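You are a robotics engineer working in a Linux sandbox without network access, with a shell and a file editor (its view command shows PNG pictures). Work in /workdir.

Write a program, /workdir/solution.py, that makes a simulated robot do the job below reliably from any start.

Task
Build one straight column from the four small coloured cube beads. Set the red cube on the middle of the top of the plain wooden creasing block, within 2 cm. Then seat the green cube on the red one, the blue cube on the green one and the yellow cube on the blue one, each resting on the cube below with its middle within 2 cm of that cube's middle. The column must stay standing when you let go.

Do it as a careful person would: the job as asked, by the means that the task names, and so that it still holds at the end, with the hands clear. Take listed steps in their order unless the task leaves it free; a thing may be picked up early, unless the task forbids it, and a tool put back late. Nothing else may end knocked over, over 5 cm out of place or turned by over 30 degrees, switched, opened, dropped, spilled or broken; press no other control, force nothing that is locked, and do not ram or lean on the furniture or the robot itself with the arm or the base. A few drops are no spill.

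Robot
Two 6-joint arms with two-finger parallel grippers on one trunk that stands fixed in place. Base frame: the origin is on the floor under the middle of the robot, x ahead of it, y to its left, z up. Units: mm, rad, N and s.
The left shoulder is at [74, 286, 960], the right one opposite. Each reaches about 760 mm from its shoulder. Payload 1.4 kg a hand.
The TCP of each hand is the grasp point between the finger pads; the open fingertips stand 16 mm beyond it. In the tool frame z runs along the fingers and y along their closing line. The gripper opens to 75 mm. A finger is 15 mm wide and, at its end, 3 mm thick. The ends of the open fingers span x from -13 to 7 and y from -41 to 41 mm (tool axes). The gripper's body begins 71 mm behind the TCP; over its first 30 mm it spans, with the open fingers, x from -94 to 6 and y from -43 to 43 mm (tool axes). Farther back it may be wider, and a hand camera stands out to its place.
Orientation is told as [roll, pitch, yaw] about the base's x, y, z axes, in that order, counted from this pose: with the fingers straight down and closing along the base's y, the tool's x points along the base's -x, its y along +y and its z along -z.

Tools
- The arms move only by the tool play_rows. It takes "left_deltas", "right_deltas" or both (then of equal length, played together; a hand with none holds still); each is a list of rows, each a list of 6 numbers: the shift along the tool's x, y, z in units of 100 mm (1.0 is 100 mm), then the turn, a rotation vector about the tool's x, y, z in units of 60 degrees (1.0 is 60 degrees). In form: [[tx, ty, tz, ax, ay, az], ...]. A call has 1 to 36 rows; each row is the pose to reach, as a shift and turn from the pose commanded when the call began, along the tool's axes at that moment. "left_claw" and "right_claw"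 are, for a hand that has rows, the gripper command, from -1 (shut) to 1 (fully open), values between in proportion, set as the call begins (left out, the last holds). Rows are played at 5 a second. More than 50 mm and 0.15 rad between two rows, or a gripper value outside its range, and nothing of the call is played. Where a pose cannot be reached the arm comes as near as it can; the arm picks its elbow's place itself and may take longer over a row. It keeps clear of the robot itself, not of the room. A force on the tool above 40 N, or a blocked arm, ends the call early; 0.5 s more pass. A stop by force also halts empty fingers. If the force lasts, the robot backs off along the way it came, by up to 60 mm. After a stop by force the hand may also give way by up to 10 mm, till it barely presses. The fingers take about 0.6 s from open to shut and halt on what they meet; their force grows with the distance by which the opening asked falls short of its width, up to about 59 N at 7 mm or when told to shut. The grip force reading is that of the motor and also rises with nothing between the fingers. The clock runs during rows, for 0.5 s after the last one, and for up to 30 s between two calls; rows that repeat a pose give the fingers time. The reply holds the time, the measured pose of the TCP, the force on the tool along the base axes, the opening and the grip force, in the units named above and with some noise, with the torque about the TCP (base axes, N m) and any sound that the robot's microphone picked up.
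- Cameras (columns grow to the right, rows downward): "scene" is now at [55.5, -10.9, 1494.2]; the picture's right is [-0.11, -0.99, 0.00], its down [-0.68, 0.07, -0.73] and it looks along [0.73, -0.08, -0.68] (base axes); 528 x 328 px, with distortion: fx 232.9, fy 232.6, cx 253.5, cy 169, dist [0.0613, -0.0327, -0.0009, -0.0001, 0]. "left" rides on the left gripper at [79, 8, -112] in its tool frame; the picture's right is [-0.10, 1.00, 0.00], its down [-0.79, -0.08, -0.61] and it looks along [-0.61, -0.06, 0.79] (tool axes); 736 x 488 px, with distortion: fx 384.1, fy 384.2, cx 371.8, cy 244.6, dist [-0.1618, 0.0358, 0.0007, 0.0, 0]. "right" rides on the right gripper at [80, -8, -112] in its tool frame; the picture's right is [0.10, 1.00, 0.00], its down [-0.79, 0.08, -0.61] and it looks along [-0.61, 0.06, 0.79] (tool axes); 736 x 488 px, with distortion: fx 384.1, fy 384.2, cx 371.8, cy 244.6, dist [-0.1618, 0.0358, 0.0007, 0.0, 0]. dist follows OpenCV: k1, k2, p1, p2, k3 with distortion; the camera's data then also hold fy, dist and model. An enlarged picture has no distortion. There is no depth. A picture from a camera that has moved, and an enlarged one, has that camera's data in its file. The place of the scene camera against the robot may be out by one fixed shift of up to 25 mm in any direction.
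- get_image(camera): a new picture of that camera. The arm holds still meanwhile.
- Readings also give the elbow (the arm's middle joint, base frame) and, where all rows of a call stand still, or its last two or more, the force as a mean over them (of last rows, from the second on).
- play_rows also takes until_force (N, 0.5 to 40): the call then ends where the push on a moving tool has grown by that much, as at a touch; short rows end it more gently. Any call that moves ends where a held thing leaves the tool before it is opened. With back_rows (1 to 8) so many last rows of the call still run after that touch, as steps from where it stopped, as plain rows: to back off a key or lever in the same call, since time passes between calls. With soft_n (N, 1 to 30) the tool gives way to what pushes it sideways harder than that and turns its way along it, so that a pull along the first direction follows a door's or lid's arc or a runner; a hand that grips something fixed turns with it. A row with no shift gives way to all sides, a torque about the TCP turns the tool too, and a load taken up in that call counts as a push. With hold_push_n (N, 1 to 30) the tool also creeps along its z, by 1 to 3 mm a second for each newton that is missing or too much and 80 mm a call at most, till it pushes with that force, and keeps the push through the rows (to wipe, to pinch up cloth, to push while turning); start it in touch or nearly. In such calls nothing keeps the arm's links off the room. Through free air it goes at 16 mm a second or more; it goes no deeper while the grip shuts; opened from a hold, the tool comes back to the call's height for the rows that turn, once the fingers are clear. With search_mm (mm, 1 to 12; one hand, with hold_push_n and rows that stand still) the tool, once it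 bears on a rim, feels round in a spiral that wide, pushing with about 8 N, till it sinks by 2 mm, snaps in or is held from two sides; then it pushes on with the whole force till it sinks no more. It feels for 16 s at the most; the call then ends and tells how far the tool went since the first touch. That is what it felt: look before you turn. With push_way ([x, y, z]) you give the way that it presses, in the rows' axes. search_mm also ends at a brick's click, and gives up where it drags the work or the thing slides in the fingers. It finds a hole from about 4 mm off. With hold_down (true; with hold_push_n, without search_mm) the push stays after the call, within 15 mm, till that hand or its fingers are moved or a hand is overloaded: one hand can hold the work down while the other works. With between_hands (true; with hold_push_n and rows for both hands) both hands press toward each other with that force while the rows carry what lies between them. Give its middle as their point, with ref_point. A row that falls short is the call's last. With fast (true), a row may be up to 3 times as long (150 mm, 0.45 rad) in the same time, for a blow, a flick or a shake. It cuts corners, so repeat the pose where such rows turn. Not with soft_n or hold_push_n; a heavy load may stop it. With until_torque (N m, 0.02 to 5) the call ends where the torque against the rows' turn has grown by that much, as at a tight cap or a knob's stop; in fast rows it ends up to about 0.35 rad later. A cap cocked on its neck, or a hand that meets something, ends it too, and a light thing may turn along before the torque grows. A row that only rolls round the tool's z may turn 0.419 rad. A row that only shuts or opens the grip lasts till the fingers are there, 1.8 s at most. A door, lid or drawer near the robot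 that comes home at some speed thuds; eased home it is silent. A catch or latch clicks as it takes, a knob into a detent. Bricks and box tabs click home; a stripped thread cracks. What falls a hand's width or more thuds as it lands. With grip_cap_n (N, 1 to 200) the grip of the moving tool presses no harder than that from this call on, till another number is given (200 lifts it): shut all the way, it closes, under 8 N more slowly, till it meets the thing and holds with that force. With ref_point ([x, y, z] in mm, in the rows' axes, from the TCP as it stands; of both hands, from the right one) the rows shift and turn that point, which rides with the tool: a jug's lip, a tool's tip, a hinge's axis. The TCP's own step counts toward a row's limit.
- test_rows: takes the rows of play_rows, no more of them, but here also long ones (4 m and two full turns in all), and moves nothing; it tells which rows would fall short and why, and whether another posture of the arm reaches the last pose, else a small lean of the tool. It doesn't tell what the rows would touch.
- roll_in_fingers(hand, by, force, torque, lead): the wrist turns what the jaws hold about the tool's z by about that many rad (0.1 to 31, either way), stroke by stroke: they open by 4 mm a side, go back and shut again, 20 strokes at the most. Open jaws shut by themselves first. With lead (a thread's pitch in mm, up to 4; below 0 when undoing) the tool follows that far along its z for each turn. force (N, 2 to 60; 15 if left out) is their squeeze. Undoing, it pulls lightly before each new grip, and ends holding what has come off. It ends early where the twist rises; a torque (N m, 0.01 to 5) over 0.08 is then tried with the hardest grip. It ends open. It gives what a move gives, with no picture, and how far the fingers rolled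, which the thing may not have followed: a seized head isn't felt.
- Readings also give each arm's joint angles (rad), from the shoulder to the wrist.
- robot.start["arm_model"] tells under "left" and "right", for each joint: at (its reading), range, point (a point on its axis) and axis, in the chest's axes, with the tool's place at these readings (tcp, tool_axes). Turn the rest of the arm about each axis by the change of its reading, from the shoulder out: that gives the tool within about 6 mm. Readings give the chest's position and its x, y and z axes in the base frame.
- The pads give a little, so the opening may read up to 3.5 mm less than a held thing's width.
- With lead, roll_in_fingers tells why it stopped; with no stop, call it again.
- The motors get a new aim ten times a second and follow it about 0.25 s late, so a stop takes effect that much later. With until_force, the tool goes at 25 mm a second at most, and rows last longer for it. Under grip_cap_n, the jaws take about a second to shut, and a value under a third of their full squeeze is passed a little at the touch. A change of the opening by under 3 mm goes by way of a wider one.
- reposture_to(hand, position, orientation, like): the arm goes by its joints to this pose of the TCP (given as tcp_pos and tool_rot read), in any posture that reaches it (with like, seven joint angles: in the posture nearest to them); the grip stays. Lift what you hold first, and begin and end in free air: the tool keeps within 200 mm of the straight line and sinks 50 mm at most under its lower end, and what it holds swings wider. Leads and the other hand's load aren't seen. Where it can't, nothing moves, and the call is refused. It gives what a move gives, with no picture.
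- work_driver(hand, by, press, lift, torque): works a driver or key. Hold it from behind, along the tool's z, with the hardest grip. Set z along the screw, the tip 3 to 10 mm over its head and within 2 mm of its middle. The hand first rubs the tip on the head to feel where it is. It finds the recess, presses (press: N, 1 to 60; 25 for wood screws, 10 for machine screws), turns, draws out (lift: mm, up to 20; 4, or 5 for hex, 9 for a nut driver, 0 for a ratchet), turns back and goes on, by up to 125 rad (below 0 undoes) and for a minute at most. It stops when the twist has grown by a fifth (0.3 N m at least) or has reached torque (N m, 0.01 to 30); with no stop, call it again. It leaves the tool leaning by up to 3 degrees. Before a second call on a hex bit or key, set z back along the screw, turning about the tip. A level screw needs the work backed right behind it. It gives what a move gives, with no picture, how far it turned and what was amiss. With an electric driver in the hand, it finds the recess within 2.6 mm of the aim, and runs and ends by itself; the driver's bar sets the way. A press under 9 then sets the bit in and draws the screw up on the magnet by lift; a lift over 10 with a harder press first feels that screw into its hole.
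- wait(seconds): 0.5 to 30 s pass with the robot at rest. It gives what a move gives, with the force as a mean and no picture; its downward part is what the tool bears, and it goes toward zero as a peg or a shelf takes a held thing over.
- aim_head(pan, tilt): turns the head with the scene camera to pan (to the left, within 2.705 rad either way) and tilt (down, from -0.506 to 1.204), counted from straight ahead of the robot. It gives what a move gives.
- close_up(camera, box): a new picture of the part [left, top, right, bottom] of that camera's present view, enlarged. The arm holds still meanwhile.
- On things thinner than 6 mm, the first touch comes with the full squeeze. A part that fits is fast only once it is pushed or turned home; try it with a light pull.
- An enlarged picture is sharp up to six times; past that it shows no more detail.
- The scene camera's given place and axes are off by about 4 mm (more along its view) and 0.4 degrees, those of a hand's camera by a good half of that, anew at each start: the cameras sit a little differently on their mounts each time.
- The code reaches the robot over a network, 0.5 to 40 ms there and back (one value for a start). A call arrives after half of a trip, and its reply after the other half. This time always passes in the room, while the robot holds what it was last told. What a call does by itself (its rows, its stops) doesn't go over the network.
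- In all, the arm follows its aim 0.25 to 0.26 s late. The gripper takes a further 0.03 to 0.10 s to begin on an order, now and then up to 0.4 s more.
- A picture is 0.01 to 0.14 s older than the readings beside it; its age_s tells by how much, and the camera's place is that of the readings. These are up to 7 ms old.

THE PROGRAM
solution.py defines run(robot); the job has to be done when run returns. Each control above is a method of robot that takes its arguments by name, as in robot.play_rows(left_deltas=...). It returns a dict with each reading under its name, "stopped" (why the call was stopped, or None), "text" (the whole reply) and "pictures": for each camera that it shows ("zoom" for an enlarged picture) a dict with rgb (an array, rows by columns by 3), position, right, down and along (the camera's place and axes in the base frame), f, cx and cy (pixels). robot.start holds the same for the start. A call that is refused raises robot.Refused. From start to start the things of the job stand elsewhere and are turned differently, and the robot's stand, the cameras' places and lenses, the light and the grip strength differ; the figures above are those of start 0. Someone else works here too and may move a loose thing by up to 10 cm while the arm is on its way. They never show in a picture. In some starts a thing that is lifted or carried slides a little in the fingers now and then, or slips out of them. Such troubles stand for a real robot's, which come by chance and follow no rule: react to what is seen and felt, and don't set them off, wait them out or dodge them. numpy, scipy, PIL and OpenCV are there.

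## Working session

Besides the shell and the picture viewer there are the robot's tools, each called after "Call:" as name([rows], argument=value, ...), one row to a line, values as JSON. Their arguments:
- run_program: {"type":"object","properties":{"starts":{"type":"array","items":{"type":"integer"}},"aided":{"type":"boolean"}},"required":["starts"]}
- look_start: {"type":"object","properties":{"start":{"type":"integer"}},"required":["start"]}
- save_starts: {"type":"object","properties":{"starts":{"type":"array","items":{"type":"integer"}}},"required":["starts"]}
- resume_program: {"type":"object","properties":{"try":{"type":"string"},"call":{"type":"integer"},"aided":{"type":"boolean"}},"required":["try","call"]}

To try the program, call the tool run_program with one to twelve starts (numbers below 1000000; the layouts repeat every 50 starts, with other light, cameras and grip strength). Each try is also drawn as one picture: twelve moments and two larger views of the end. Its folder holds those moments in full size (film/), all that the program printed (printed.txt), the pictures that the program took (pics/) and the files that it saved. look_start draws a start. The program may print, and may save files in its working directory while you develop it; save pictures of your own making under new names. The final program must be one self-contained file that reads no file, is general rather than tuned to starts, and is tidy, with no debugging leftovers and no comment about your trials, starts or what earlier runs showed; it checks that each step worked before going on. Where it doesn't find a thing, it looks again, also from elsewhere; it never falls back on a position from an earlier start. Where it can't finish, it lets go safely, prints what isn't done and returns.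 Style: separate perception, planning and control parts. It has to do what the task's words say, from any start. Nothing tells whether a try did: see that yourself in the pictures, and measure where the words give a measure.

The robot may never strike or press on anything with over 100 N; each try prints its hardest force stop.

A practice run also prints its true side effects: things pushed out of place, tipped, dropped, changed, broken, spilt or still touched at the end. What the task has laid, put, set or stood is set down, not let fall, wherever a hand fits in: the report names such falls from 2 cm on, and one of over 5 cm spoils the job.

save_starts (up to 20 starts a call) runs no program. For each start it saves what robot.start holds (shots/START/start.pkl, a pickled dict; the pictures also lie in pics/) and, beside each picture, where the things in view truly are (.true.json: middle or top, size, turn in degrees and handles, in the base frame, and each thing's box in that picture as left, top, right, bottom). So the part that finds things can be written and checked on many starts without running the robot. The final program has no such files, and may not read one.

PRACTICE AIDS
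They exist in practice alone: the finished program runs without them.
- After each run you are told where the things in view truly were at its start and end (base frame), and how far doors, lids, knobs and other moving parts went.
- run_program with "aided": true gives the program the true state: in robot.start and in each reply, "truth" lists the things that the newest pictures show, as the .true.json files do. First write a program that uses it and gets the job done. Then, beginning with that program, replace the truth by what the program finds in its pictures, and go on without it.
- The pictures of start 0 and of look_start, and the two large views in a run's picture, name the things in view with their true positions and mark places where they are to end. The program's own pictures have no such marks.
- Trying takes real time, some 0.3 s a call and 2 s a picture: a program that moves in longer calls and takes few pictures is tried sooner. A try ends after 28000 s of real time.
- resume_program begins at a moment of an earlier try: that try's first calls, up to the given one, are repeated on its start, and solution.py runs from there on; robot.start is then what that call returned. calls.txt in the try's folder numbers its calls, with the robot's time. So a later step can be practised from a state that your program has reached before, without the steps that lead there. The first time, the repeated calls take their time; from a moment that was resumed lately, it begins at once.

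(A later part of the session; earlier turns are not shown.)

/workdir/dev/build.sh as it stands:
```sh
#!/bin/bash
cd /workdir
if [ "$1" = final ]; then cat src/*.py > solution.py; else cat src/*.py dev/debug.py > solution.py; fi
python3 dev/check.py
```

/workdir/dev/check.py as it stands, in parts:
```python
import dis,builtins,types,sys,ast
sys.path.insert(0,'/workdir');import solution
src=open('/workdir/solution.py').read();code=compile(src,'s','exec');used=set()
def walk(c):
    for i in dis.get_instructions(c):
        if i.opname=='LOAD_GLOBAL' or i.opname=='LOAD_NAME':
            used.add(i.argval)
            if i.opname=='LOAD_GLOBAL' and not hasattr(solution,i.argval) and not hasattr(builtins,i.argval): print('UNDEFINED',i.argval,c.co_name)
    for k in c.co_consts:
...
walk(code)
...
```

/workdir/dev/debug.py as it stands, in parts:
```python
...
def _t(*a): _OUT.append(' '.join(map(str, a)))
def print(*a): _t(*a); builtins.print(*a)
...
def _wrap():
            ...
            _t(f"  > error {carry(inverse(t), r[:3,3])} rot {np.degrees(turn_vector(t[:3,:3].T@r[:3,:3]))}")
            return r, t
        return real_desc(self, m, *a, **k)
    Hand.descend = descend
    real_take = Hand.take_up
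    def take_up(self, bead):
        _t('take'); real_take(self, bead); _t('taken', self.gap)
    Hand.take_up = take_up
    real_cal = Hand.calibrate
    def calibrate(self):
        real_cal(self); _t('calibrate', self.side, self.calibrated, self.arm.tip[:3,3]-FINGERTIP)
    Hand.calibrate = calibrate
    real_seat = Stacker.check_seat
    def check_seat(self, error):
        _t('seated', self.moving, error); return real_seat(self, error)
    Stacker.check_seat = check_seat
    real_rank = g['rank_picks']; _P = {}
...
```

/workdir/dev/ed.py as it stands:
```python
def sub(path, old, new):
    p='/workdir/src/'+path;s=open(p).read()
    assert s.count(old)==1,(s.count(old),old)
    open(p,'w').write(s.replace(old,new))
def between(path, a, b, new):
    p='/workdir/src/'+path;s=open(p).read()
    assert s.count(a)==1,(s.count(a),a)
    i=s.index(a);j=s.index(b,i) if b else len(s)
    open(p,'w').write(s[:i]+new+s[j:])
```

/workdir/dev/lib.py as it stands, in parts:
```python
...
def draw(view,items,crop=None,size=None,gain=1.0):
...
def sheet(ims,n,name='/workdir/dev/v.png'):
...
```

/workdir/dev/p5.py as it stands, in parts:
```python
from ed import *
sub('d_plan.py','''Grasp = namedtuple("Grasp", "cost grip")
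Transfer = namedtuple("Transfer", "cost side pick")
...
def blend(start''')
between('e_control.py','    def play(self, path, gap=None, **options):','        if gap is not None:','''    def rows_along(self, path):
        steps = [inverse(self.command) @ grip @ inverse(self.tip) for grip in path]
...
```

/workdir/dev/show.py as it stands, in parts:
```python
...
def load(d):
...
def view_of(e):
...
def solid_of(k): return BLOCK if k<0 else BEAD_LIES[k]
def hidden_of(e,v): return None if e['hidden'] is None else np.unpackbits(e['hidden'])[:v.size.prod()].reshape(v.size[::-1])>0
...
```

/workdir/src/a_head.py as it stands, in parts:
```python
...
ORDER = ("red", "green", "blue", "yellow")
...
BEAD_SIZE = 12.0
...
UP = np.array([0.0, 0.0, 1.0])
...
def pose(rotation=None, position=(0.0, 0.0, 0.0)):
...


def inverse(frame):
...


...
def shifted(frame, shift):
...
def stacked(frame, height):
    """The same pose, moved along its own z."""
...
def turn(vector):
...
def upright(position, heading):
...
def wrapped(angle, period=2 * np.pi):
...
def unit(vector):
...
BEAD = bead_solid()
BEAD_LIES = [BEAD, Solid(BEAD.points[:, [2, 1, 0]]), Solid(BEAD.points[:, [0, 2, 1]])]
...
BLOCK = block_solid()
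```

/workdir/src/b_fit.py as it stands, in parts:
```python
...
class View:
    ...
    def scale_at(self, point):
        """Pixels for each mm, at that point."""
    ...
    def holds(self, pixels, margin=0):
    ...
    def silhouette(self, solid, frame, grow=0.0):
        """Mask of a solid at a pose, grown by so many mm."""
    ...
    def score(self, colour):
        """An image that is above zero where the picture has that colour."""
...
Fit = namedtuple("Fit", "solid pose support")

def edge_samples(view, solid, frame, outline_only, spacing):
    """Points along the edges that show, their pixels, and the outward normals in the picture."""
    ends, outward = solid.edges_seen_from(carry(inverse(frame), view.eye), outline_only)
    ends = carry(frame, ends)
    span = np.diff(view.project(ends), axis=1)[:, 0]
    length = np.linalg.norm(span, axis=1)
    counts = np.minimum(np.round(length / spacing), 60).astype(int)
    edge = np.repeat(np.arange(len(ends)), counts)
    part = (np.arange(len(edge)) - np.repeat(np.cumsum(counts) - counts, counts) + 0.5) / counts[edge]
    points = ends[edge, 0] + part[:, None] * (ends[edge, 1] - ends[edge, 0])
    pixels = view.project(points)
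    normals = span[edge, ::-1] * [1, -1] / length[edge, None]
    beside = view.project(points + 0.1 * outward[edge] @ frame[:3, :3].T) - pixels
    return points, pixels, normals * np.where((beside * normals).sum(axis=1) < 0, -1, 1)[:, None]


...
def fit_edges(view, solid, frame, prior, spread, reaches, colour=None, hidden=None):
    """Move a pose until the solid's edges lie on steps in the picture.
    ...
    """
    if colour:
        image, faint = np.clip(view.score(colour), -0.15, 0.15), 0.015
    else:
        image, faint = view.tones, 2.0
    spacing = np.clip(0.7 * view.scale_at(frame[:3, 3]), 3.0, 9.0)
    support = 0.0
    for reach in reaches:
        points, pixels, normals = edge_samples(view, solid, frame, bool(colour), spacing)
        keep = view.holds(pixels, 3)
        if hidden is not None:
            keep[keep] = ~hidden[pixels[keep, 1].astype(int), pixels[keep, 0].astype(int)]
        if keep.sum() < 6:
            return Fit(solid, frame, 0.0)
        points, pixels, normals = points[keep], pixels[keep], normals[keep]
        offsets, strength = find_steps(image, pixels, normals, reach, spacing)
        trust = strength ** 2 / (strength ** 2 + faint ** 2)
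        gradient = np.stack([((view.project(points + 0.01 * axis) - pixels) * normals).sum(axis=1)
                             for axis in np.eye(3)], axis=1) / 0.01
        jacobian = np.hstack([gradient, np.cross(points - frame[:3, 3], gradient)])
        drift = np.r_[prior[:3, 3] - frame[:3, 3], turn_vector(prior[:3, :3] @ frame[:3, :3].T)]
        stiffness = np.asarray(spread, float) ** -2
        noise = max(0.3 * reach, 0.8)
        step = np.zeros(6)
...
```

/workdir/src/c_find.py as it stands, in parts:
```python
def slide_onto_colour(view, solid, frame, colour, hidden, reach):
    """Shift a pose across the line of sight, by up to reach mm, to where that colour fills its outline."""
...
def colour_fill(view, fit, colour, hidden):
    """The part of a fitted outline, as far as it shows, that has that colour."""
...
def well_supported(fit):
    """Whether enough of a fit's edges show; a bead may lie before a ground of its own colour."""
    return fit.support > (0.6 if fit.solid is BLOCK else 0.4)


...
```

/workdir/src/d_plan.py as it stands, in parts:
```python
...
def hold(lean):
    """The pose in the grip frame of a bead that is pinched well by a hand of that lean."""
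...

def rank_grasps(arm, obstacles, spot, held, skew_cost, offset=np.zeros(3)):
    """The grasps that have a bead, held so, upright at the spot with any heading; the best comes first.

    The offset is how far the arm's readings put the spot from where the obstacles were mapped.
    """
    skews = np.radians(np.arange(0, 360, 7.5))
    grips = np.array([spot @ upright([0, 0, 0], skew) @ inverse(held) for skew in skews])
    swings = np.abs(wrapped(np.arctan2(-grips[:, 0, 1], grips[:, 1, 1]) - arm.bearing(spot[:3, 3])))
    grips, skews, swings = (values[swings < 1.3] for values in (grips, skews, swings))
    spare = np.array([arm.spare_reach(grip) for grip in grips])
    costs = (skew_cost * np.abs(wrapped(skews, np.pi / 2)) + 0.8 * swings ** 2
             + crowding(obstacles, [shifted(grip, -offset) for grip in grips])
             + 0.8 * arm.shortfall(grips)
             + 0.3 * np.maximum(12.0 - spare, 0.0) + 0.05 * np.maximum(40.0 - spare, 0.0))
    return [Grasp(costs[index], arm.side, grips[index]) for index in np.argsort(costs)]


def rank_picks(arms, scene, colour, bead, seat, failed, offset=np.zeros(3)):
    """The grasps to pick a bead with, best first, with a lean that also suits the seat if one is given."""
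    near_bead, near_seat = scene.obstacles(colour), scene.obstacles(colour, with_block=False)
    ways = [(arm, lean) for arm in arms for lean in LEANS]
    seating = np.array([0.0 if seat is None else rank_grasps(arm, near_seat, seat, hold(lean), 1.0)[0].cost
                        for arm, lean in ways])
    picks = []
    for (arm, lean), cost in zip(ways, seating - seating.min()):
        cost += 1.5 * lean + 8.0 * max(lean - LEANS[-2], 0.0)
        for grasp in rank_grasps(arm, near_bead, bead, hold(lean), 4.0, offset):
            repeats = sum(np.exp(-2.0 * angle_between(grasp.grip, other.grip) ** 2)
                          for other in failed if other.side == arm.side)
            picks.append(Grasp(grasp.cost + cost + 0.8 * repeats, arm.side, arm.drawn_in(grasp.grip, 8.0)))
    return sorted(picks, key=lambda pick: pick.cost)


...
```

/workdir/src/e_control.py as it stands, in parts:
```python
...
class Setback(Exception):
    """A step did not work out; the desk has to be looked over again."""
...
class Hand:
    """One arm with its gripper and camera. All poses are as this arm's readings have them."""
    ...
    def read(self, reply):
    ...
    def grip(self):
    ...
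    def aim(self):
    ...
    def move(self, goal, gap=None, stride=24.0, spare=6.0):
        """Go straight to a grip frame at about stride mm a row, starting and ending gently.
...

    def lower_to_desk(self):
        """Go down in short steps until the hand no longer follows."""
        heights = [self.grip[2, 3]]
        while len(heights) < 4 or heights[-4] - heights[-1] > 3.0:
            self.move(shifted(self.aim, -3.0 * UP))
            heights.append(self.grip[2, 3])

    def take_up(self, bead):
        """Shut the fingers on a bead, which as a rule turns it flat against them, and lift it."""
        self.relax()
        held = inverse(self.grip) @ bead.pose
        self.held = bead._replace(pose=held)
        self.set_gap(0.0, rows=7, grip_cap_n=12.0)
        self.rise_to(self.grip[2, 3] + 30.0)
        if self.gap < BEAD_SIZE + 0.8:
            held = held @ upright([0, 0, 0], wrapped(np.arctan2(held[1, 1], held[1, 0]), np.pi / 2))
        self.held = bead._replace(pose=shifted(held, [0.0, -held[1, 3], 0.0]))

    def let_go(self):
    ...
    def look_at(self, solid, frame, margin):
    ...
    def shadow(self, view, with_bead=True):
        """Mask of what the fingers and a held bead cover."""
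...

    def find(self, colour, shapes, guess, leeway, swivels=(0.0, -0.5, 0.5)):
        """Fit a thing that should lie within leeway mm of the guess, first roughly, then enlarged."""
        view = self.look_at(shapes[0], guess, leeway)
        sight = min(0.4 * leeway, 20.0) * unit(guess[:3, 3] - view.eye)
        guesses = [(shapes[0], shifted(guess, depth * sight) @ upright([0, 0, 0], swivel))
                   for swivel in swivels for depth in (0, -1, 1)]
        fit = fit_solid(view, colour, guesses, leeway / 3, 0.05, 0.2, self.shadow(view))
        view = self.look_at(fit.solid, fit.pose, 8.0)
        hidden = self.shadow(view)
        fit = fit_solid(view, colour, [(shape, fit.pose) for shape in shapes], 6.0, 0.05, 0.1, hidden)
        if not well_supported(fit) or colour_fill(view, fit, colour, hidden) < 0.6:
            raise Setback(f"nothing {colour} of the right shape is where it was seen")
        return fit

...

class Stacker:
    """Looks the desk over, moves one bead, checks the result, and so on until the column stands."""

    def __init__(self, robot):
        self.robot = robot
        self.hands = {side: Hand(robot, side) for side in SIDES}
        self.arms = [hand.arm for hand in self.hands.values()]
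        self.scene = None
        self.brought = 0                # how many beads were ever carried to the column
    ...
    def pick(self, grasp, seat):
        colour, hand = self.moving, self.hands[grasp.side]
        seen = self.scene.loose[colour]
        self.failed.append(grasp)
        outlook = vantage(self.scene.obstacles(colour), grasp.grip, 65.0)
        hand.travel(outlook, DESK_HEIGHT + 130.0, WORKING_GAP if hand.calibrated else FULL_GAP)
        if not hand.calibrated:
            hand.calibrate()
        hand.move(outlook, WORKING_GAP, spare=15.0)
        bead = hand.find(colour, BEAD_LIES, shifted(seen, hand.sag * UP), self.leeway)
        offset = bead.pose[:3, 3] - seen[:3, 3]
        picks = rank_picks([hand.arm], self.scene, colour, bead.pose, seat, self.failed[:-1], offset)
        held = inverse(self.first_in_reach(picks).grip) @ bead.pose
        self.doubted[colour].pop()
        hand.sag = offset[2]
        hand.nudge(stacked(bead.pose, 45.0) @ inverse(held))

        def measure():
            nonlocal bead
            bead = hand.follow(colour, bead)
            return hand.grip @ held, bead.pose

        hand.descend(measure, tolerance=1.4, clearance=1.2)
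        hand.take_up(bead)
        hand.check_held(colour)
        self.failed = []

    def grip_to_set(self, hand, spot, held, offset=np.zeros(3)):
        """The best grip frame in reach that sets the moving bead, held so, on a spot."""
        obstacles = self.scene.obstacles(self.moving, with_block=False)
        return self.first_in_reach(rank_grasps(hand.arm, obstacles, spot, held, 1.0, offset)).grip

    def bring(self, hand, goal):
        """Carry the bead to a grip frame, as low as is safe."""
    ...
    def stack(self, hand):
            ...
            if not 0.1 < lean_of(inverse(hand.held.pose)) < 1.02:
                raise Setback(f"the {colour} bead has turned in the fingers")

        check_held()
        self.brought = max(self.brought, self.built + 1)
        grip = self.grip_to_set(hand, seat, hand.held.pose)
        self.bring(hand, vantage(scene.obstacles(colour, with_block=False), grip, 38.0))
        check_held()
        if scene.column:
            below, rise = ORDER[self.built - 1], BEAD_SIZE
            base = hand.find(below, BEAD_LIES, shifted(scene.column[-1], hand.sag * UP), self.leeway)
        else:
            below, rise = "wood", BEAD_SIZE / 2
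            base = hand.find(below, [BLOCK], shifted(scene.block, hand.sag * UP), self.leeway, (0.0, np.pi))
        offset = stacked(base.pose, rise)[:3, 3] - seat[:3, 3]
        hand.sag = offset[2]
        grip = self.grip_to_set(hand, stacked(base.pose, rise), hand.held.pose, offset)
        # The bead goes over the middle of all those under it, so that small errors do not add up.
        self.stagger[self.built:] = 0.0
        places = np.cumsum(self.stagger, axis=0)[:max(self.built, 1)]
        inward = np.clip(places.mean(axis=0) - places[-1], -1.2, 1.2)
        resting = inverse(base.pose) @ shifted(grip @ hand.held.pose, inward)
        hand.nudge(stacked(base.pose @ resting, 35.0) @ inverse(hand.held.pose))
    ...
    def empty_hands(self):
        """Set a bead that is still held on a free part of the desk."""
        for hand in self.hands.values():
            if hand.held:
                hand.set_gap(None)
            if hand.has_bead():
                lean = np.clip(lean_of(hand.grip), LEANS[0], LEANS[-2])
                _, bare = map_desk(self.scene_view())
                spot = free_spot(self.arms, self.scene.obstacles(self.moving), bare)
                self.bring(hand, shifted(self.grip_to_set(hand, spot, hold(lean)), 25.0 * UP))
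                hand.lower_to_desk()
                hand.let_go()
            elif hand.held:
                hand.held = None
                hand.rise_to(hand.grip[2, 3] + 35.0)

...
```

View /workdir/dev/v.png

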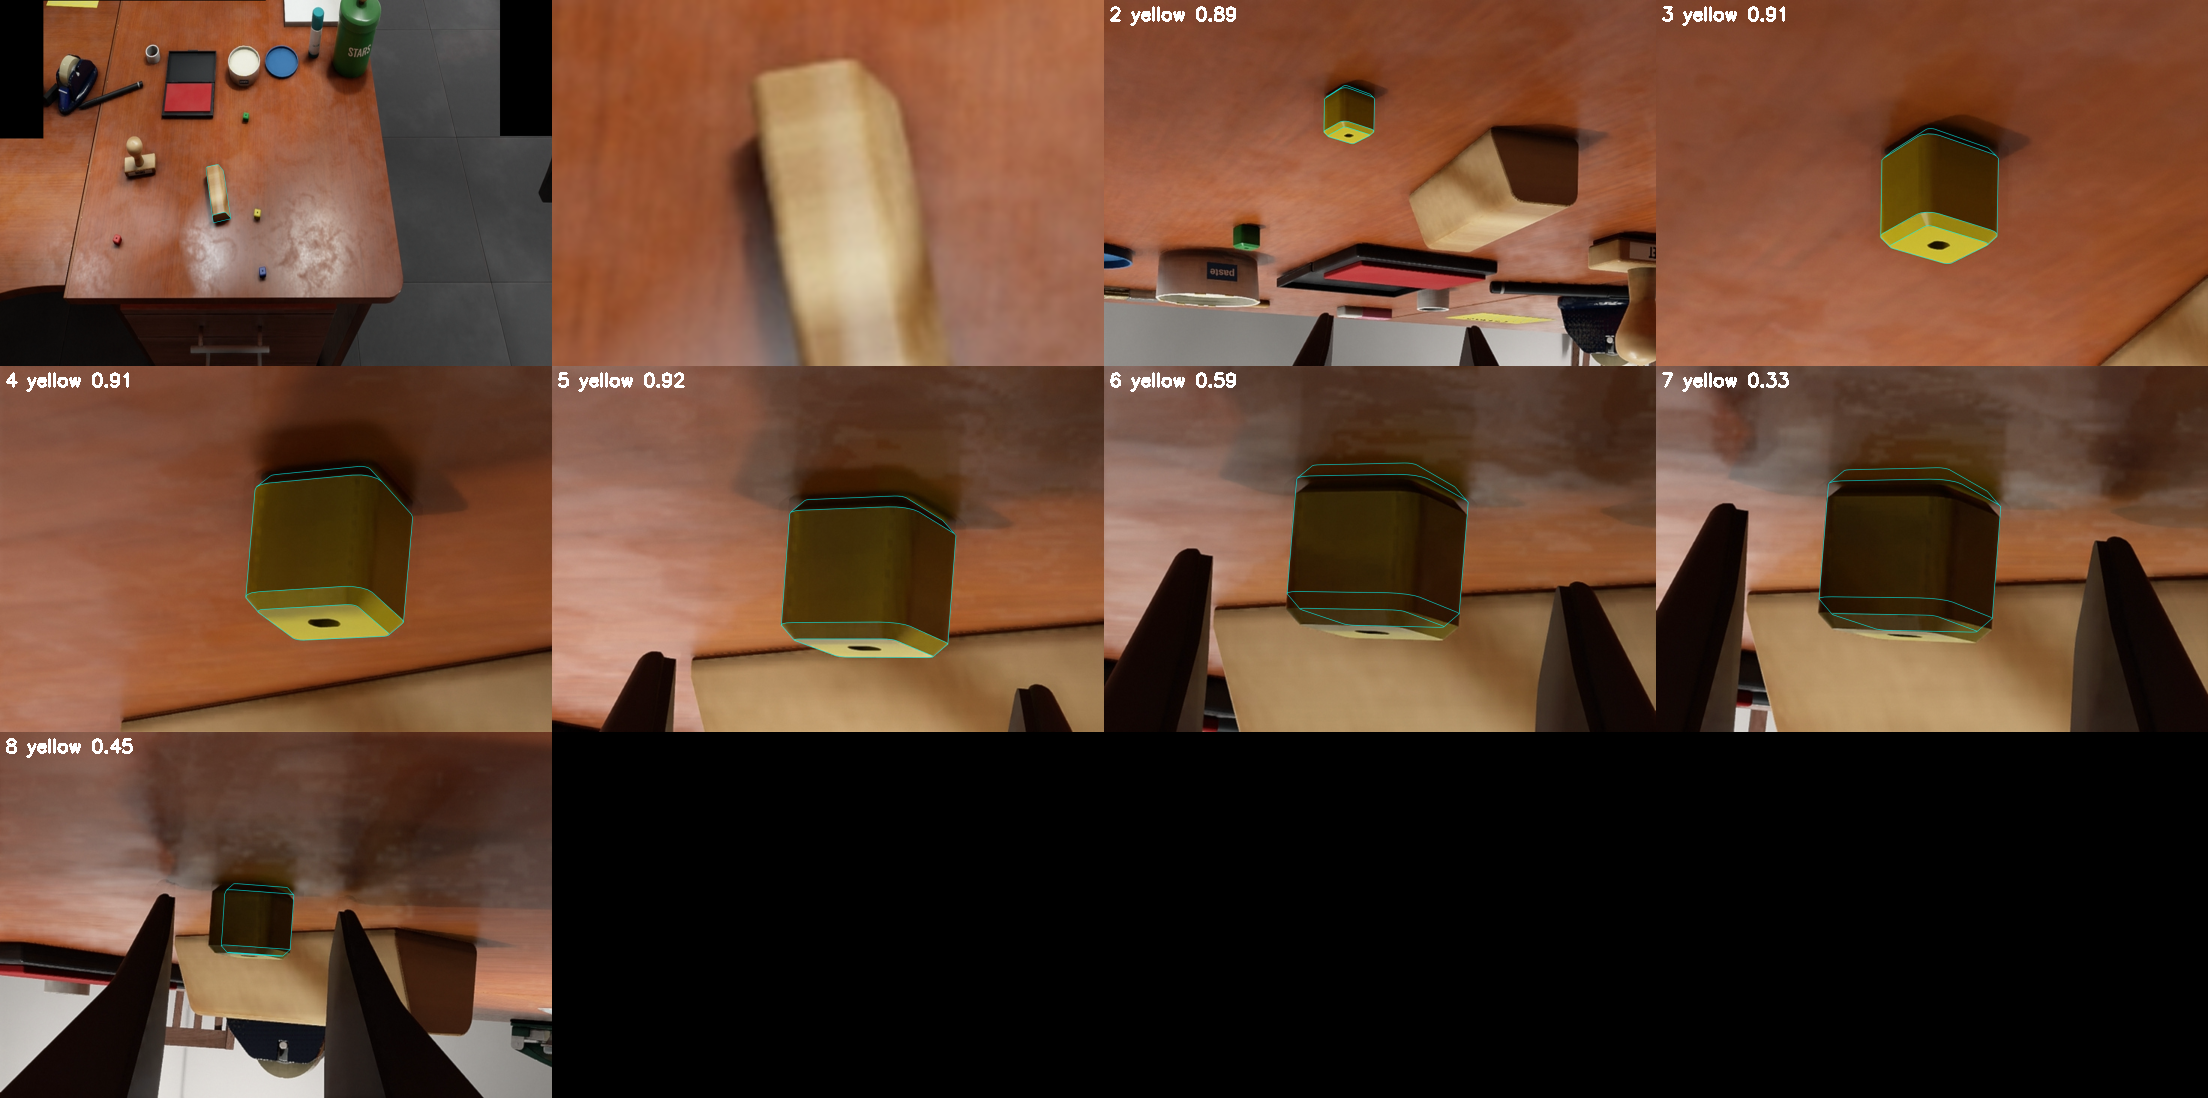

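```bash
cd /workdir/dev && python3 - <<'EOF'
from ed import *
between('c_find.py','def colour_fill(','def well_supported','''def colour_fill(view, fit, colour, hidden, unlit=0.0):
    """The part of a fitted outline that has that colour, or is darker than unlit, so that it may have it."""
    shown = view.silhouette(fit.solid, fit.pose) & ~hidden
    matching = (view.score(colour)[shown] > -0.03) | (view.rgb[shown].max(axis=1) < unlit)
    return matching.sum() / max(len(matching), 1)


def fit_solid(view, colour, guesses, shift, tilt, swivel, hidden):
    """The best fit from several (solid, pose) guesses, each good to about shift, tilt and swivel."""
    spread = [shift, shift, shift, tilt, tilt, swivel]

    def rough(solid, start, guess, by_colour):
        return fit_edges(view, solid, start, guess, spread, [22, 14, 8, 5], by_colour, hidden).pose

    def polish(solid, start, guess):
        fit = fit_edges(view, solid, start, guess, spread, [7, 5, 3, 2.5, 2.5], None, hidden)
        credit = min(1.0, 0.25 + 2.0 * colour_fill(view, fit, colour, hidden, unlit=45.0))
        return fit._replace(support=fit.support * credit), guess

    tries = []
    for solid, guess in guesses:
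        slid = slide_onto_colour(view, solid, guess, colour, hidden, 3 * shift)
        starts = guess, slid, rough(solid, slid, guess, colour), rough(solid, guess, guess, None)
        tries += [polish(solid, start, guess) for start in starts]
    # A fit may have caught a chamfer's edge for the outline, so it is tried a little way off too.
    fit, guess = max(tries, key=lambda attempt: attempt[0].support)
    sight = fit.pose[:3, 3] - view.eye
    for way in (-0.05 * sight, -0.025 * sight, 0.025 * sight, -1.1 * UP, 1.1 * UP):
        tries.append(polish(fit.solid, shifted(fit.pose, way), guess))
    return max((fit for fit, _ in tries), key=lambda fit: fit.support)


''')
EOF
cat > t26.py <<'EOF'
from show import *
from multiprocessing import Pool
def job(a):
    d,thr=a;log=load(d);out=[]
    for i,e in enumerate(log):
        if e['colour']=='scene' or e['fit'][2]>thr or len(e['guesses'])>1: continue
        v=view_of(e);h=hidden_of(e,v);t=time.time()
        f=fit_solid(v,e['colour'],[(solid_of(k),p) for k,p in e['guesses']],*e['spread'],h)
        out.append(f"#{i}{e['colour'][0]} {e['fit'][2]:.2f}>{f.support:.2f} ({np.linalg.norm((f.pose-e['fit'][1])[:3,3]):.1f})")
    return d,out[:26],time.time()-t if out else 0
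if __name__=='__main__':
    with Pool(2) as p:
        for r in p.map(job,[('029_start76',.7),('025_start80',.7),('026_start83',.7),('026_start72',.75),('026_start64',.75),('027_start83',.75)]): print(r[0],' '.join(r[1]),round(r[2],2))
EOF
python3 t26.py
```

```text
029_start76 #6y 0.59>0.93 (1.3) #7y 0.33>0.64 (1.4) #9y 0.40>0.62 (0.3) #16y 0.66>0.94 (0.0) #17y 0.36>0.93 (0.0) #19y 0.37>0.92 (0.0) #26y 0.54>0.96 (0.0) #27y 0.42>0.95 (0.0) #28y 0.55>0.80 (4.6) #34y 0.48>0.95 (0.0) #36y 0.35>0.95 (1.2) #38y 0.59>0.81 (0.0) #44y 0.51>0.71 (0.0) #45y 0.38>0.95 (0.0) #47y 0.37>0.67 (0.2) #54y 0.36>0.94 (0.0) #56y 0.35>0.68 (1.0) #63y 0.51>0.94 (0.0) #64y 0.31>0.94 (1.4) #66y 0.42>0.95 (0.0) #73y 0.28>0.56 (0.4) #75y 0.48>0.94 (0.0) #81y 0.43>0.94 (0.0) #82y 0.37>0.95 (0.0) #84y 0.37>0.95 (0.0) #90y 0.44>0.95 (0.0) 0.43
025_start80 #3r 0.42>0.88 (3.1) #204b 0.05>0.06 (1.0) #207y 0.01>0.02 (0.9) #209y 0.02>0.03 (1.5) 0.39
026_start83 #42g 0.69>0.69 (0.0) #43g 0.52>0.59 (0.1) #44g 0.41>0.48 (0.1) #45g 0.44>0.49 (0.1) #46g 0.30>0.34 (0.2) #48g 0.30>0.33 (0.3) #53g 0.58>0.58 (0.0) #54g 0.51>0.56 (0.0) #55g 0.29>0.33 (0.0) #57g 0.30>0.34 (0.3) #61g 0.70>0.70 (0.0) #62g 0.59>0.61 (0.0) #63g 0.41>0.47 (0.0) #64g 0.33>0.41 (0.1) #66g 0.33>0.40 (0.6) #71g 0.64>0.64 (0.0) #72g 0.50>0.59 (0.1) #73g 0.33>0.40 (0.1) #75g 0.33>0.40 (0.0) #79g 0.65>0.66 (0.0) #80g 0.61>0.61 (0.0) #81g 0.38>0.41 (0.4) #83g 0.38>0.40 (2.4) #88g 0.56>0.58 (0.0) #89g 0.45>0.49 (0.1) #90g 0.13>0.14 (1.1) 0.36
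026_start72 #42g 0.49>0.90 (3.2) #44g 0.55>0.57 (0.1) #134y 0.58>0.90 (0.0) #135y 0.57>0.60 (1.2) #137y 0.61>0.62 (0.1) #139y 0.62>0.83 (0.9) 0.38
026_start64 #48g 0.51>0.94 (2.4) #50g 0.67>0.94 (1.1) 0.42
027_start83 #9y 0.55>0.67 (1.5) #13y 0.50>0.51 (0.2) #14y 0.47>0.48 (0.2) #15y 0.50>0.51 (3.3) #16y 0.53>0.58 (3.1) #17y 0.53>0.59 (2.1) #18y 0.53>0.60 (0.9) #19y 0.59>0.65 (4.3) #80y 0.57>0.83 (3.3) #93y 0.63>0.84 (0.8) #130y 0.70>0.93 (4.3) #182y 0.54>0.87 (1.2) #191y 0.52>0.86 (1.4) #208y 0.57>0.85 (1.2) 0.43
```

```bash
cd /workdir/dev && cat > t27.py <<'EOF'
from show import *
ims=[]
for d,I in (('029_start76',(7,47,73)),('027_start83',(9,13,17)),('026_start72',(44,135))):
    log=load(d)
    for i in I:
        e=log[i];v=view_of(e);h=hidden_of(e,v)
        f=fit_solid(v,e['colour'],[(solid_of(k),p) for k,p in e['guesses']],*e['spread'],h)
        im=draw(v,[(f.solid,f.pose)],crop=330,size=(400,400),gain=1.6);cv2.putText(im,f"{i} {f.support:.2f} {e['spread']}",(5,20),0,.6,(255,255,255),2);ims.append(im)
sheet(ims,4)
EOF
rm -f v.png; python3 t27.py
```

```text
(no output)
```

View /workdir/dev/v.png

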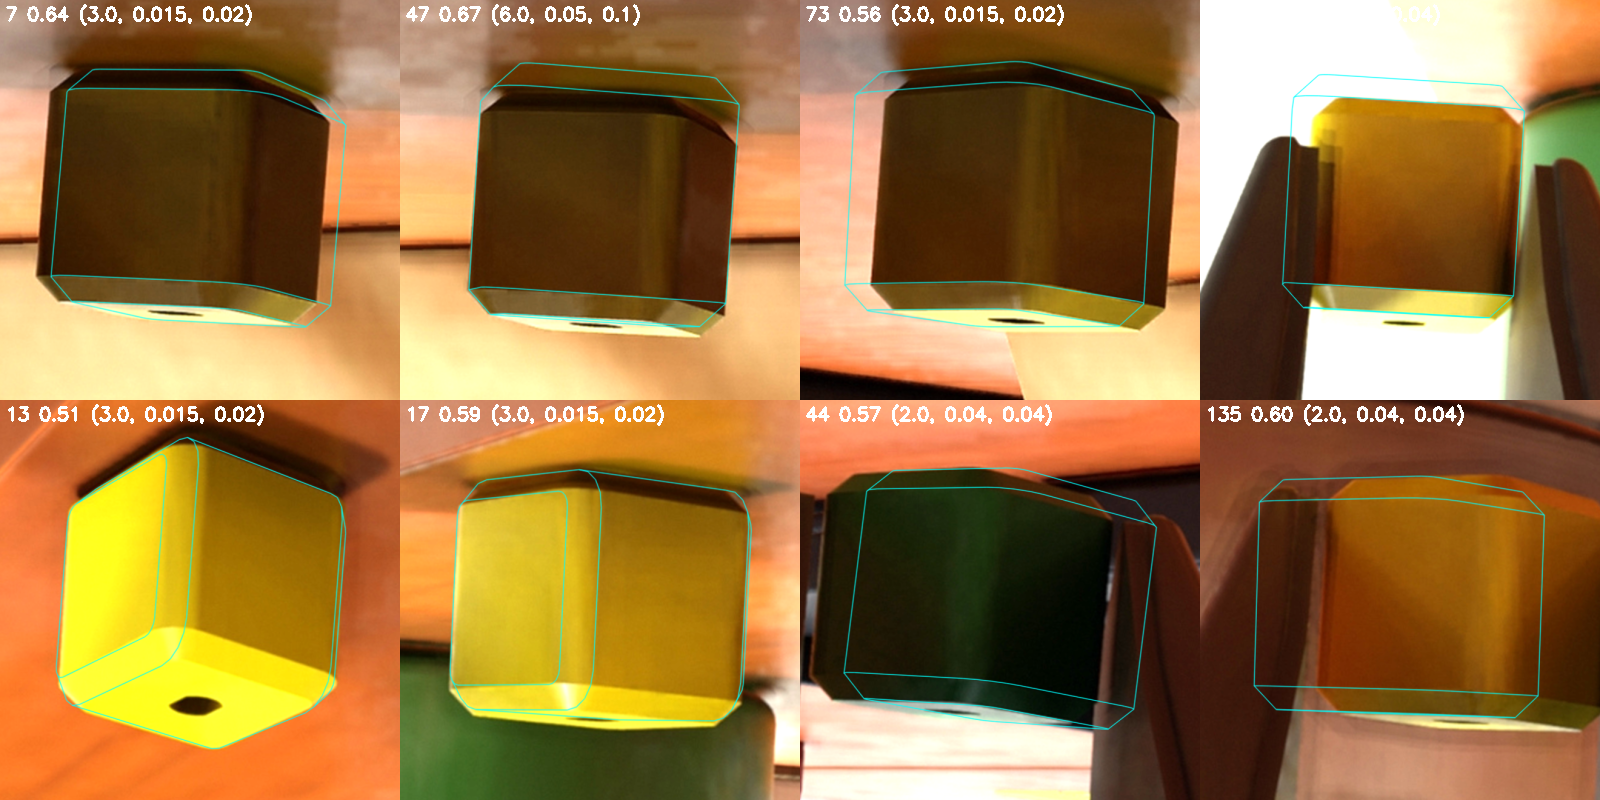

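```bash
cd /workdir/dev && python3 - <<'EOF'
from ed import *
sub('c_find.py','def colour_fill(','''def slide_onto_edges(view, solid, frame, hidden, reach):
    """Shift a pose across the line of sight, by up to reach mm, to where most of its edges lie on steps."""
    scale = view.scale_at(frame[:3, 3])
    _, pixels, normals = edge_samples(view, solid, frame, False, np.clip(0.7 * scale, 3.0, 9.0), hidden)
    if len(pixels) < 6:
        return frame
    stride = max(reach * scale / 20, 1.0)
    shifts = stride * (np.indices((41, 41)).reshape(2, -1).T - 20)
    smooth = cv2.GaussianBlur(view.tones, (0, 0), 0.4 * stride)
    inner, outer = (cv2.remap(smooth, (shifts[:, None] + pixels + side * stride * normals).astype(np.float32),
                              None, cv2.INTER_LINEAR, borderMode=cv2.BORDER_REPLICATE) for side in (-1, 1))
    change = ((outer - inner) ** 2).sum(axis=2)
    best = (change / (change + 200.0)).sum(axis=1).argmax()
    return shifted(frame, view.camera[:3, :2] @ shifts[best] / scale)


def colour_fill(''')
between('c_find.py','''    def rough(solid''','''def well_supported''','''    def polish(solid, start, guess):
        fit = fit_edges(view, solid, start, guess, spread, [7, 5, 3, 2.5, 2.5], None, hidden)
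        credit = min(1.0, 0.25 + 2.0 * colour_fill(view, fit, colour, hidden, unlit=45.0))
        return fit._replace(support=fit.support * credit), guess

    tries = []
    for solid, guess in guesses:
        slid = slide_onto_colour(view, solid, guess, colour, hidden, 3 * shift)
        outlined = fit_edges(view, solid, slid, guess, spread, [22, 14, 8, 5], colour, hidden).pose
        starts = guess, slid, outlined, slide_onto_edges(view, solid, guess, hidden, 5.0)
        tries += [polish(solid, start, guess) for start in starts]
    # A fit may have caught a chamfer's edge for the outline, so it is tried nearer and farther too.
    fit, guess = max(tries, key=lambda attempt: attempt[0].support)
    for part in (-0.05, -0.025, 0.025, 0.05):
        start = shifted(fit.pose, part * (fit.pose[:3, 3] - view.eye))
        tries.append(polish(fit.solid, slide_onto_edges(view, fit.solid, start, hidden, 2.0), guess))
    return max((fit for fit, _ in tries), key=lambda fit: fit.support)


def refit(view, colour, known, hidden, play, axis):
    """Fit a thing where it was, turned by about play at most; failing that, try it turned about an axis."""
    fit = fit_solid(view, colour, [(known.solid, known.pose)], 2.5, play, play, hidden)
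    if fit.support > 0.75:
        return fit
    guesses = [(shape, pose(turn(angle * axis) @ known.pose[:3, :3], fit.pose[:3, 3]))
               for shape in shapes_of(colour) for angle in (0.0, -0.35, 0.35)]
    other = fit_solid(view, colour, guesses, 4.0, 3.5 * play, 0.15, hidden)
    return other if other.support > fit.support + 0.1 else fit


def shapes_of(colour):
    return [BLOCK] if colour == "wood" else BEAD_LIES


''')
sub('c_find.py','''a bead may lie before a ground of its own colour."""
    return fit.support > (0.6 if fit.solid is BLOCK else 0.4)''','''a bead may be partly hidden."""
    return fit.support > (0.6 if fit.solid is BLOCK else 0.3)''')
# edge_samples drops what does not show
sub('b_fit.py','def edge_samples(view, solid, frame, outline_only, spacing):','def edge_samples(view, solid, frame, outline_only, spacing, hidden):')
sub('b_fit.py','''    return points, pixels, normals * np.where((beside * normals).sum(axis=1) < 0, -1, 1)[:, None]
''','''    normals *= np.where((beside * normals).sum(axis=1) < 0, -1, 1)[:, None]
    keep = view.holds(pixels, 3)
    if hidden is not None:
        keep[keep] = ~hidden[pixels[keep, 1].astype(int), pixels[keep, 0].astype(int)]
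    return points[keep], pixels[keep], normals[keep]
''')
between('b_fit.py','''        points, pixels, normals = edge_samples(''','''        offsets, strength = find_steps''','''        points, pixels, normals = edge_samples(view, solid, frame, bool(colour), spacing, hidden)
        if len(points) < 6:
            return Fit(solid, frame, 0.0)
''')
between('e_control.py','''    def find(self, colour''','''class Stacker''','''    def find(self, colour, guess, leeway):
        """Fit a thing that should lie within leeway mm of the guess, first roughly, then enlarged."""
        shapes = shapes_of(colour)
        view = self.look_at(shapes[0], guess, leeway)
        sight = min(0.4 * leeway, 20.0) * unit(guess[:3, 3] - view.eye)
        guesses = [(shapes[0], shifted(guess, depth * sight) @ upright([0, 0, 0], swivel))
                   for swivel in ((0.0, np.pi) if BLOCK in shapes else (0.0, -0.5, 0.5)) for depth in (0, -1, 1)]
        fit = fit_solid(view, colour, guesses, leeway / 3, 0.05, 0.2, self.shadow(view))
        view = self.look_at(fit.solid, fit.pose, 8.0)
        hidden = self.shadow(view)
        fit = fit_solid(view, colour, [(shape, fit.pose) for shape in shapes], 6.0, 0.05, 0.1, hidden)
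        if not well_supported(fit) or colour_fill(view, fit, colour, hidden) < 0.6:
            raise Setback(f"nothing {colour} of the right shape is where it was seen")
        return fit

    def follow(self, colour, known):
        """Fit a thing again after a small move."""
        view = self.look_at(known.solid, known.pose, 6.0)
        fit = refit(view, colour, known, self.shadow(view), 0.015, UP)
        return fit if well_supported(fit) else self.find(colour, known.pose, 25.0)

    def has_bead(self):
        return self.held is not None and 6.0 < self.gap < 19.0

    def check_held(self, colour):
        """Fit the bead in the fingers again, since it may have slid."""
        if not self.has_bead():
            raise Setback(f"the {colour} bead is not in the fingers")
        view = self.look_at(BEAD, self.grip @ self.held.pose, 10.0)
        known = self.held._replace(pose=self.grip @ self.held.pose)
        fit = refit(view, colour, known, self.shadow(view, with_bead=False), 0.04, self.grip[:3, 1])
        self.held = fit._replace(pose=inverse(self.grip) @ fit.pose)
        if not well_supported(fit):
            raise Setback(f"the {colour} bead cannot be made out in the fingers")


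''')
sub('e_control.py','hand.find(colour, BEAD_LIES, shifted','hand.find(colour, shifted')
between('e_control.py','''        if scene.column:
            below, rise''','''        offset = stacked(base''','''        if scene.column:
            below, seen, rise = ORDER[self.built - 1], scene.column[-1], BEAD_SIZE
        else:
            below, seen, rise = "wood", scene.block, BEAD_SIZE / 2
        base = hand.find(below, shifted(seen, hand.sag * UP), self.leeway)
''')
# skew costs
sub('d_plan.py','''def rank_grasps(arm, obstacles, spot, held, skew_cost, offset''','''def skew_cost(skews):
    """Fingers that shut on a bead askew turn it and shift it; from about 30 degrees on it may jam or spring out."""
    return np.interp(np.degrees(np.abs(wrapped(skews, np.pi / 2))), [0, 7.5, 15, 22.5, 30], [0, 0.5, 1.8, 3.6, 10])


def rank_grasps(arm, obstacles, spot, held, skew_weight, offset''')
sub('d_plan.py','skew_cost * np.abs(wrapped(skews, np.pi / 2)) +','skew_weight * skew_cost(skews) +')
sub('d_plan.py','near_seat, seat, hold(lean), 1.0)','near_seat, seat, hold(lean), 0.1)')
sub('d_plan.py','near_bead, bead, hold(lean), 4.0, offset)','near_bead, bead, hold(lean), 1.0, offset)')
sub('e_control.py','obstacles, spot, held, 1.0, offset)','obstacles, spot, held, 0.1, offset)')
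EOF
cat > t26.py <<'EOF'
from show import *
from multiprocessing import Pool
def job(a):
    d,thr=a;log=load(d);out=[];T=[]
    for i,e in enumerate(log):
        if e['colour']=='scene' or e['fit'][2]>thr or len(e['guesses'])>1 or e['spread'][0]>3: continue
        v=view_of(e);h=hidden_of(e,v);t=time.time();k,p=e['guesses'][0];held=e['spread'][0]==2
        f=refit(v,e['colour'],Fit(solid_of(k),p,1),h,.04 if held else .015,v.camera[:3,0] if held else UP);T.append(time.time()-t)
        out.append(f"#{i}{e['colour'][0]} {e['fit'][2]:.2f}>{f.support:.2f}({np.linalg.norm((f.pose-e['fit'][1])[:3,3]):.1f})")
    return d,out[:22],np.percentile(T,[0,100])
if __name__=='__main__':
    with Pool(2) as p:
        for r in p.map(job,[('029_start76',.7),('025_start80',.7),('026_start83',.7),('026_start72',.75),('026_start64',.75),('027_start83',.75),('026_start54',.75)]): print(r[0],' '.join(r[1]),r[2])
EOF
python3 t26.py; python3 - <<'EOF'
import glob,re,numpy as np,os
D=[]
for d in sorted(glob.glob('/workdir/runs/0*')):
    n=int(os.path.basename(d)[:3])
    if n not in (18,25,26) or not os.path.exists(d+'/trace.txt'): continue
    L=open(d+'/trace.txt').read().split('\n')
    for i,l in enumerate(L):
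        if l=='take':
            e=np.array(L[i-1][L[i-1].index('[')+1:L[i-1].index(']')].split(),float)
            for m in L[i:i+8]:
                if m.startswith('    fit#'):
                    dd=np.array(m[m.index(' d [')+4:].split(']')[0].split(),float);D.append((np.linalg.norm(e),np.linalg.norm(dd)));break
D=np.array(D);print(len(D),np.percentile(D,[50,90,95,100],axis=0).round(1).T)
EOF
```

```text
029_start76 #6y 0.59>0.93(1.3) #7y 0.33>0.93(1.3) #16y 0.66>0.93(0.0) #17y 0.36>0.93(0.0) #26y 0.54>0.96(0.0) #27y 0.42>0.95(0.0) #28y 0.55>0.80(4.6) #34y 0.48>0.95(0.0) #36y 0.35>0.95(1.2) #44y 0.51>0.71(0.0) #45y 0.38>0.95(0.0) #54y 0.36>0.94(0.0) #63y 0.51>0.94(0.0) #64y 0.31>0.94(1.4) #73y 0.28>0.93(2.8) #81y 0.43>0.94(0.0) #82y 0.37>0.95(0.0) #90y 0.44>0.94(0.0) #91y 0.35>0.95(0.0) #100y 0.34>0.94(0.0) #109y 0.37>0.95(0.0) #117y 0.47>0.94(0.0) [0.59 3.9 ]
025_start80 #3r 0.42>0.88(3.1) #204b 0.05>0.02(14.5) #207y 0.01>0.02(6.4) [0.71 3.35]
026_start83 #42g 0.69>0.69(0.1) #43g 0.52>0.59(0.1) #44g 0.41>0.49(0.2) #45g 0.44>0.49(0.1) #46g 0.30>0.33(0.1) #53g 0.58>0.58(0.0) #54g 0.51>0.56(0.1) #55g 0.29>0.33(0.2) #61g 0.70>0.70(0.0) #62g 0.59>0.61(0.0) #63g 0.41>0.48(0.1) #64g 0.33>0.40(0.1) #71g 0.64>0.64(0.0) #72g 0.50>0.59(0.1) #73g 0.33>0.40(0.2) #79g 0.65>0.66(0.0) #80g 0.61>0.61(0.0) #81g 0.38>0.41(0.3) #88g 0.56>0.58(0.0) #89g 0.45>0.49(0.1) #90g 0.13>0.13(0.1) [3.17 4.12]
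026_start72 #42g 0.49>0.90(3.2) #44g 0.55>0.89(2.7) #134y 0.58>0.90(0.0) #135y 0.57>0.90(3.6) #137y 0.61>0.86(5.1) #139y 0.62>0.82(0.9) [0.55 0.74]
026_start64 #48g 0.51>0.94(2.4) #50g 0.67>0.94(1.2) [0.62 0.67]
027_start83 #9y 0.55>0.82(10.3) #13y 0.50>0.88(0.8) #14y 0.47>0.91(3.3) #15y 0.50>0.90(4.8) #16y 0.53>0.91(4.5) #17y 0.53>0.92(3.1) #18y 0.53>0.92(1.8) #19y 0.59>0.74(4.8) #80y 0.57>0.83(3.3) #93y 0.63>0.84(0.8) #130y 0.70>0.93(4.3) #182y 0.54>0.88(1.2) #191y 0.52>0.86(1.4) #208y 0.57>0.85(1.2) [0.53 4.06]
026_start54 #25w 0.41>0.61(4.2) #27w 0.39>0.44(14.9) #31w 0.71>0.82(1.4) #56r 0.75>0.75(0.1) #58r 0.72>0.71(0.0) #60r 0.70>0.70(0.1) #62r 0.69>0.63(0.3) #64r 0.70>0.71(0.1) #66r 0.71>0.72(0.0) #68r 0.70>0.71(0.1) #70r 0.70>0.70(0.1) #72r 0.64>0.91(1.7) #74r 0.62>0.93(1.9) #75g 0.63>0.77(0.2) [0.67 3.36]
93 [[1.3 2.4 2.6 3.2]
 [1.3 3.5 3.9 6.6]]
```

```bash
cd /workdir/dev && python3 - <<'EOF'
from ed import *
between('e_control.py','''    def lower_to_desk''','''    def take_up''','''    def set_down(self):
        """Go down in short steps until the hand no longer follows, and leave the bead on the desk."""
        heights = [self.grip[2, 3]] * 3
        while heights[-3] - self.grip[2, 3] > 3.0 or self.grip[2, 3] - self.aim[2, 3] < 14.0:
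            heights.append(self.grip[2, 3])
            self.move(shifted(self.aim, -3.0 * UP))
        self.let_go()

''')
sub('e_control.py','''                hand.lower_to_desk()
                hand.let_go()
''','''                hand.set_down()
''')
sub('e_control.py','''        hand.check_held(colour)
        self.failed = []
''','''        hand.check_held(colour)
        self.failed = []
        if hand.gap > BEAD_SIZE + 1.5:
            raise Setback(f"the {colour} bead is held by its edges only")
        if np.linalg.norm((hand.held.pose - held)[:3, 3]) > 4.5:
            hand.move(hand.aim, spare=35.0)
            hand.set_down()
            raise Setback(f"the {colour} bead slid as the fingers shut, so it was put back")
''')
s=open('debug.py').read()
s=s.replace("""    real_cal = Hand.calibrate""","""    real_down = Hand.set_down
    def set_down(self):
        _t('set_down'); real_down(self)
    Hand.set_down = set_down
    real_cal = Hand.calibrate""")
open('debug.py','w').write(s)
EOF
./build.sh
```

```text
unused: ['time']
```

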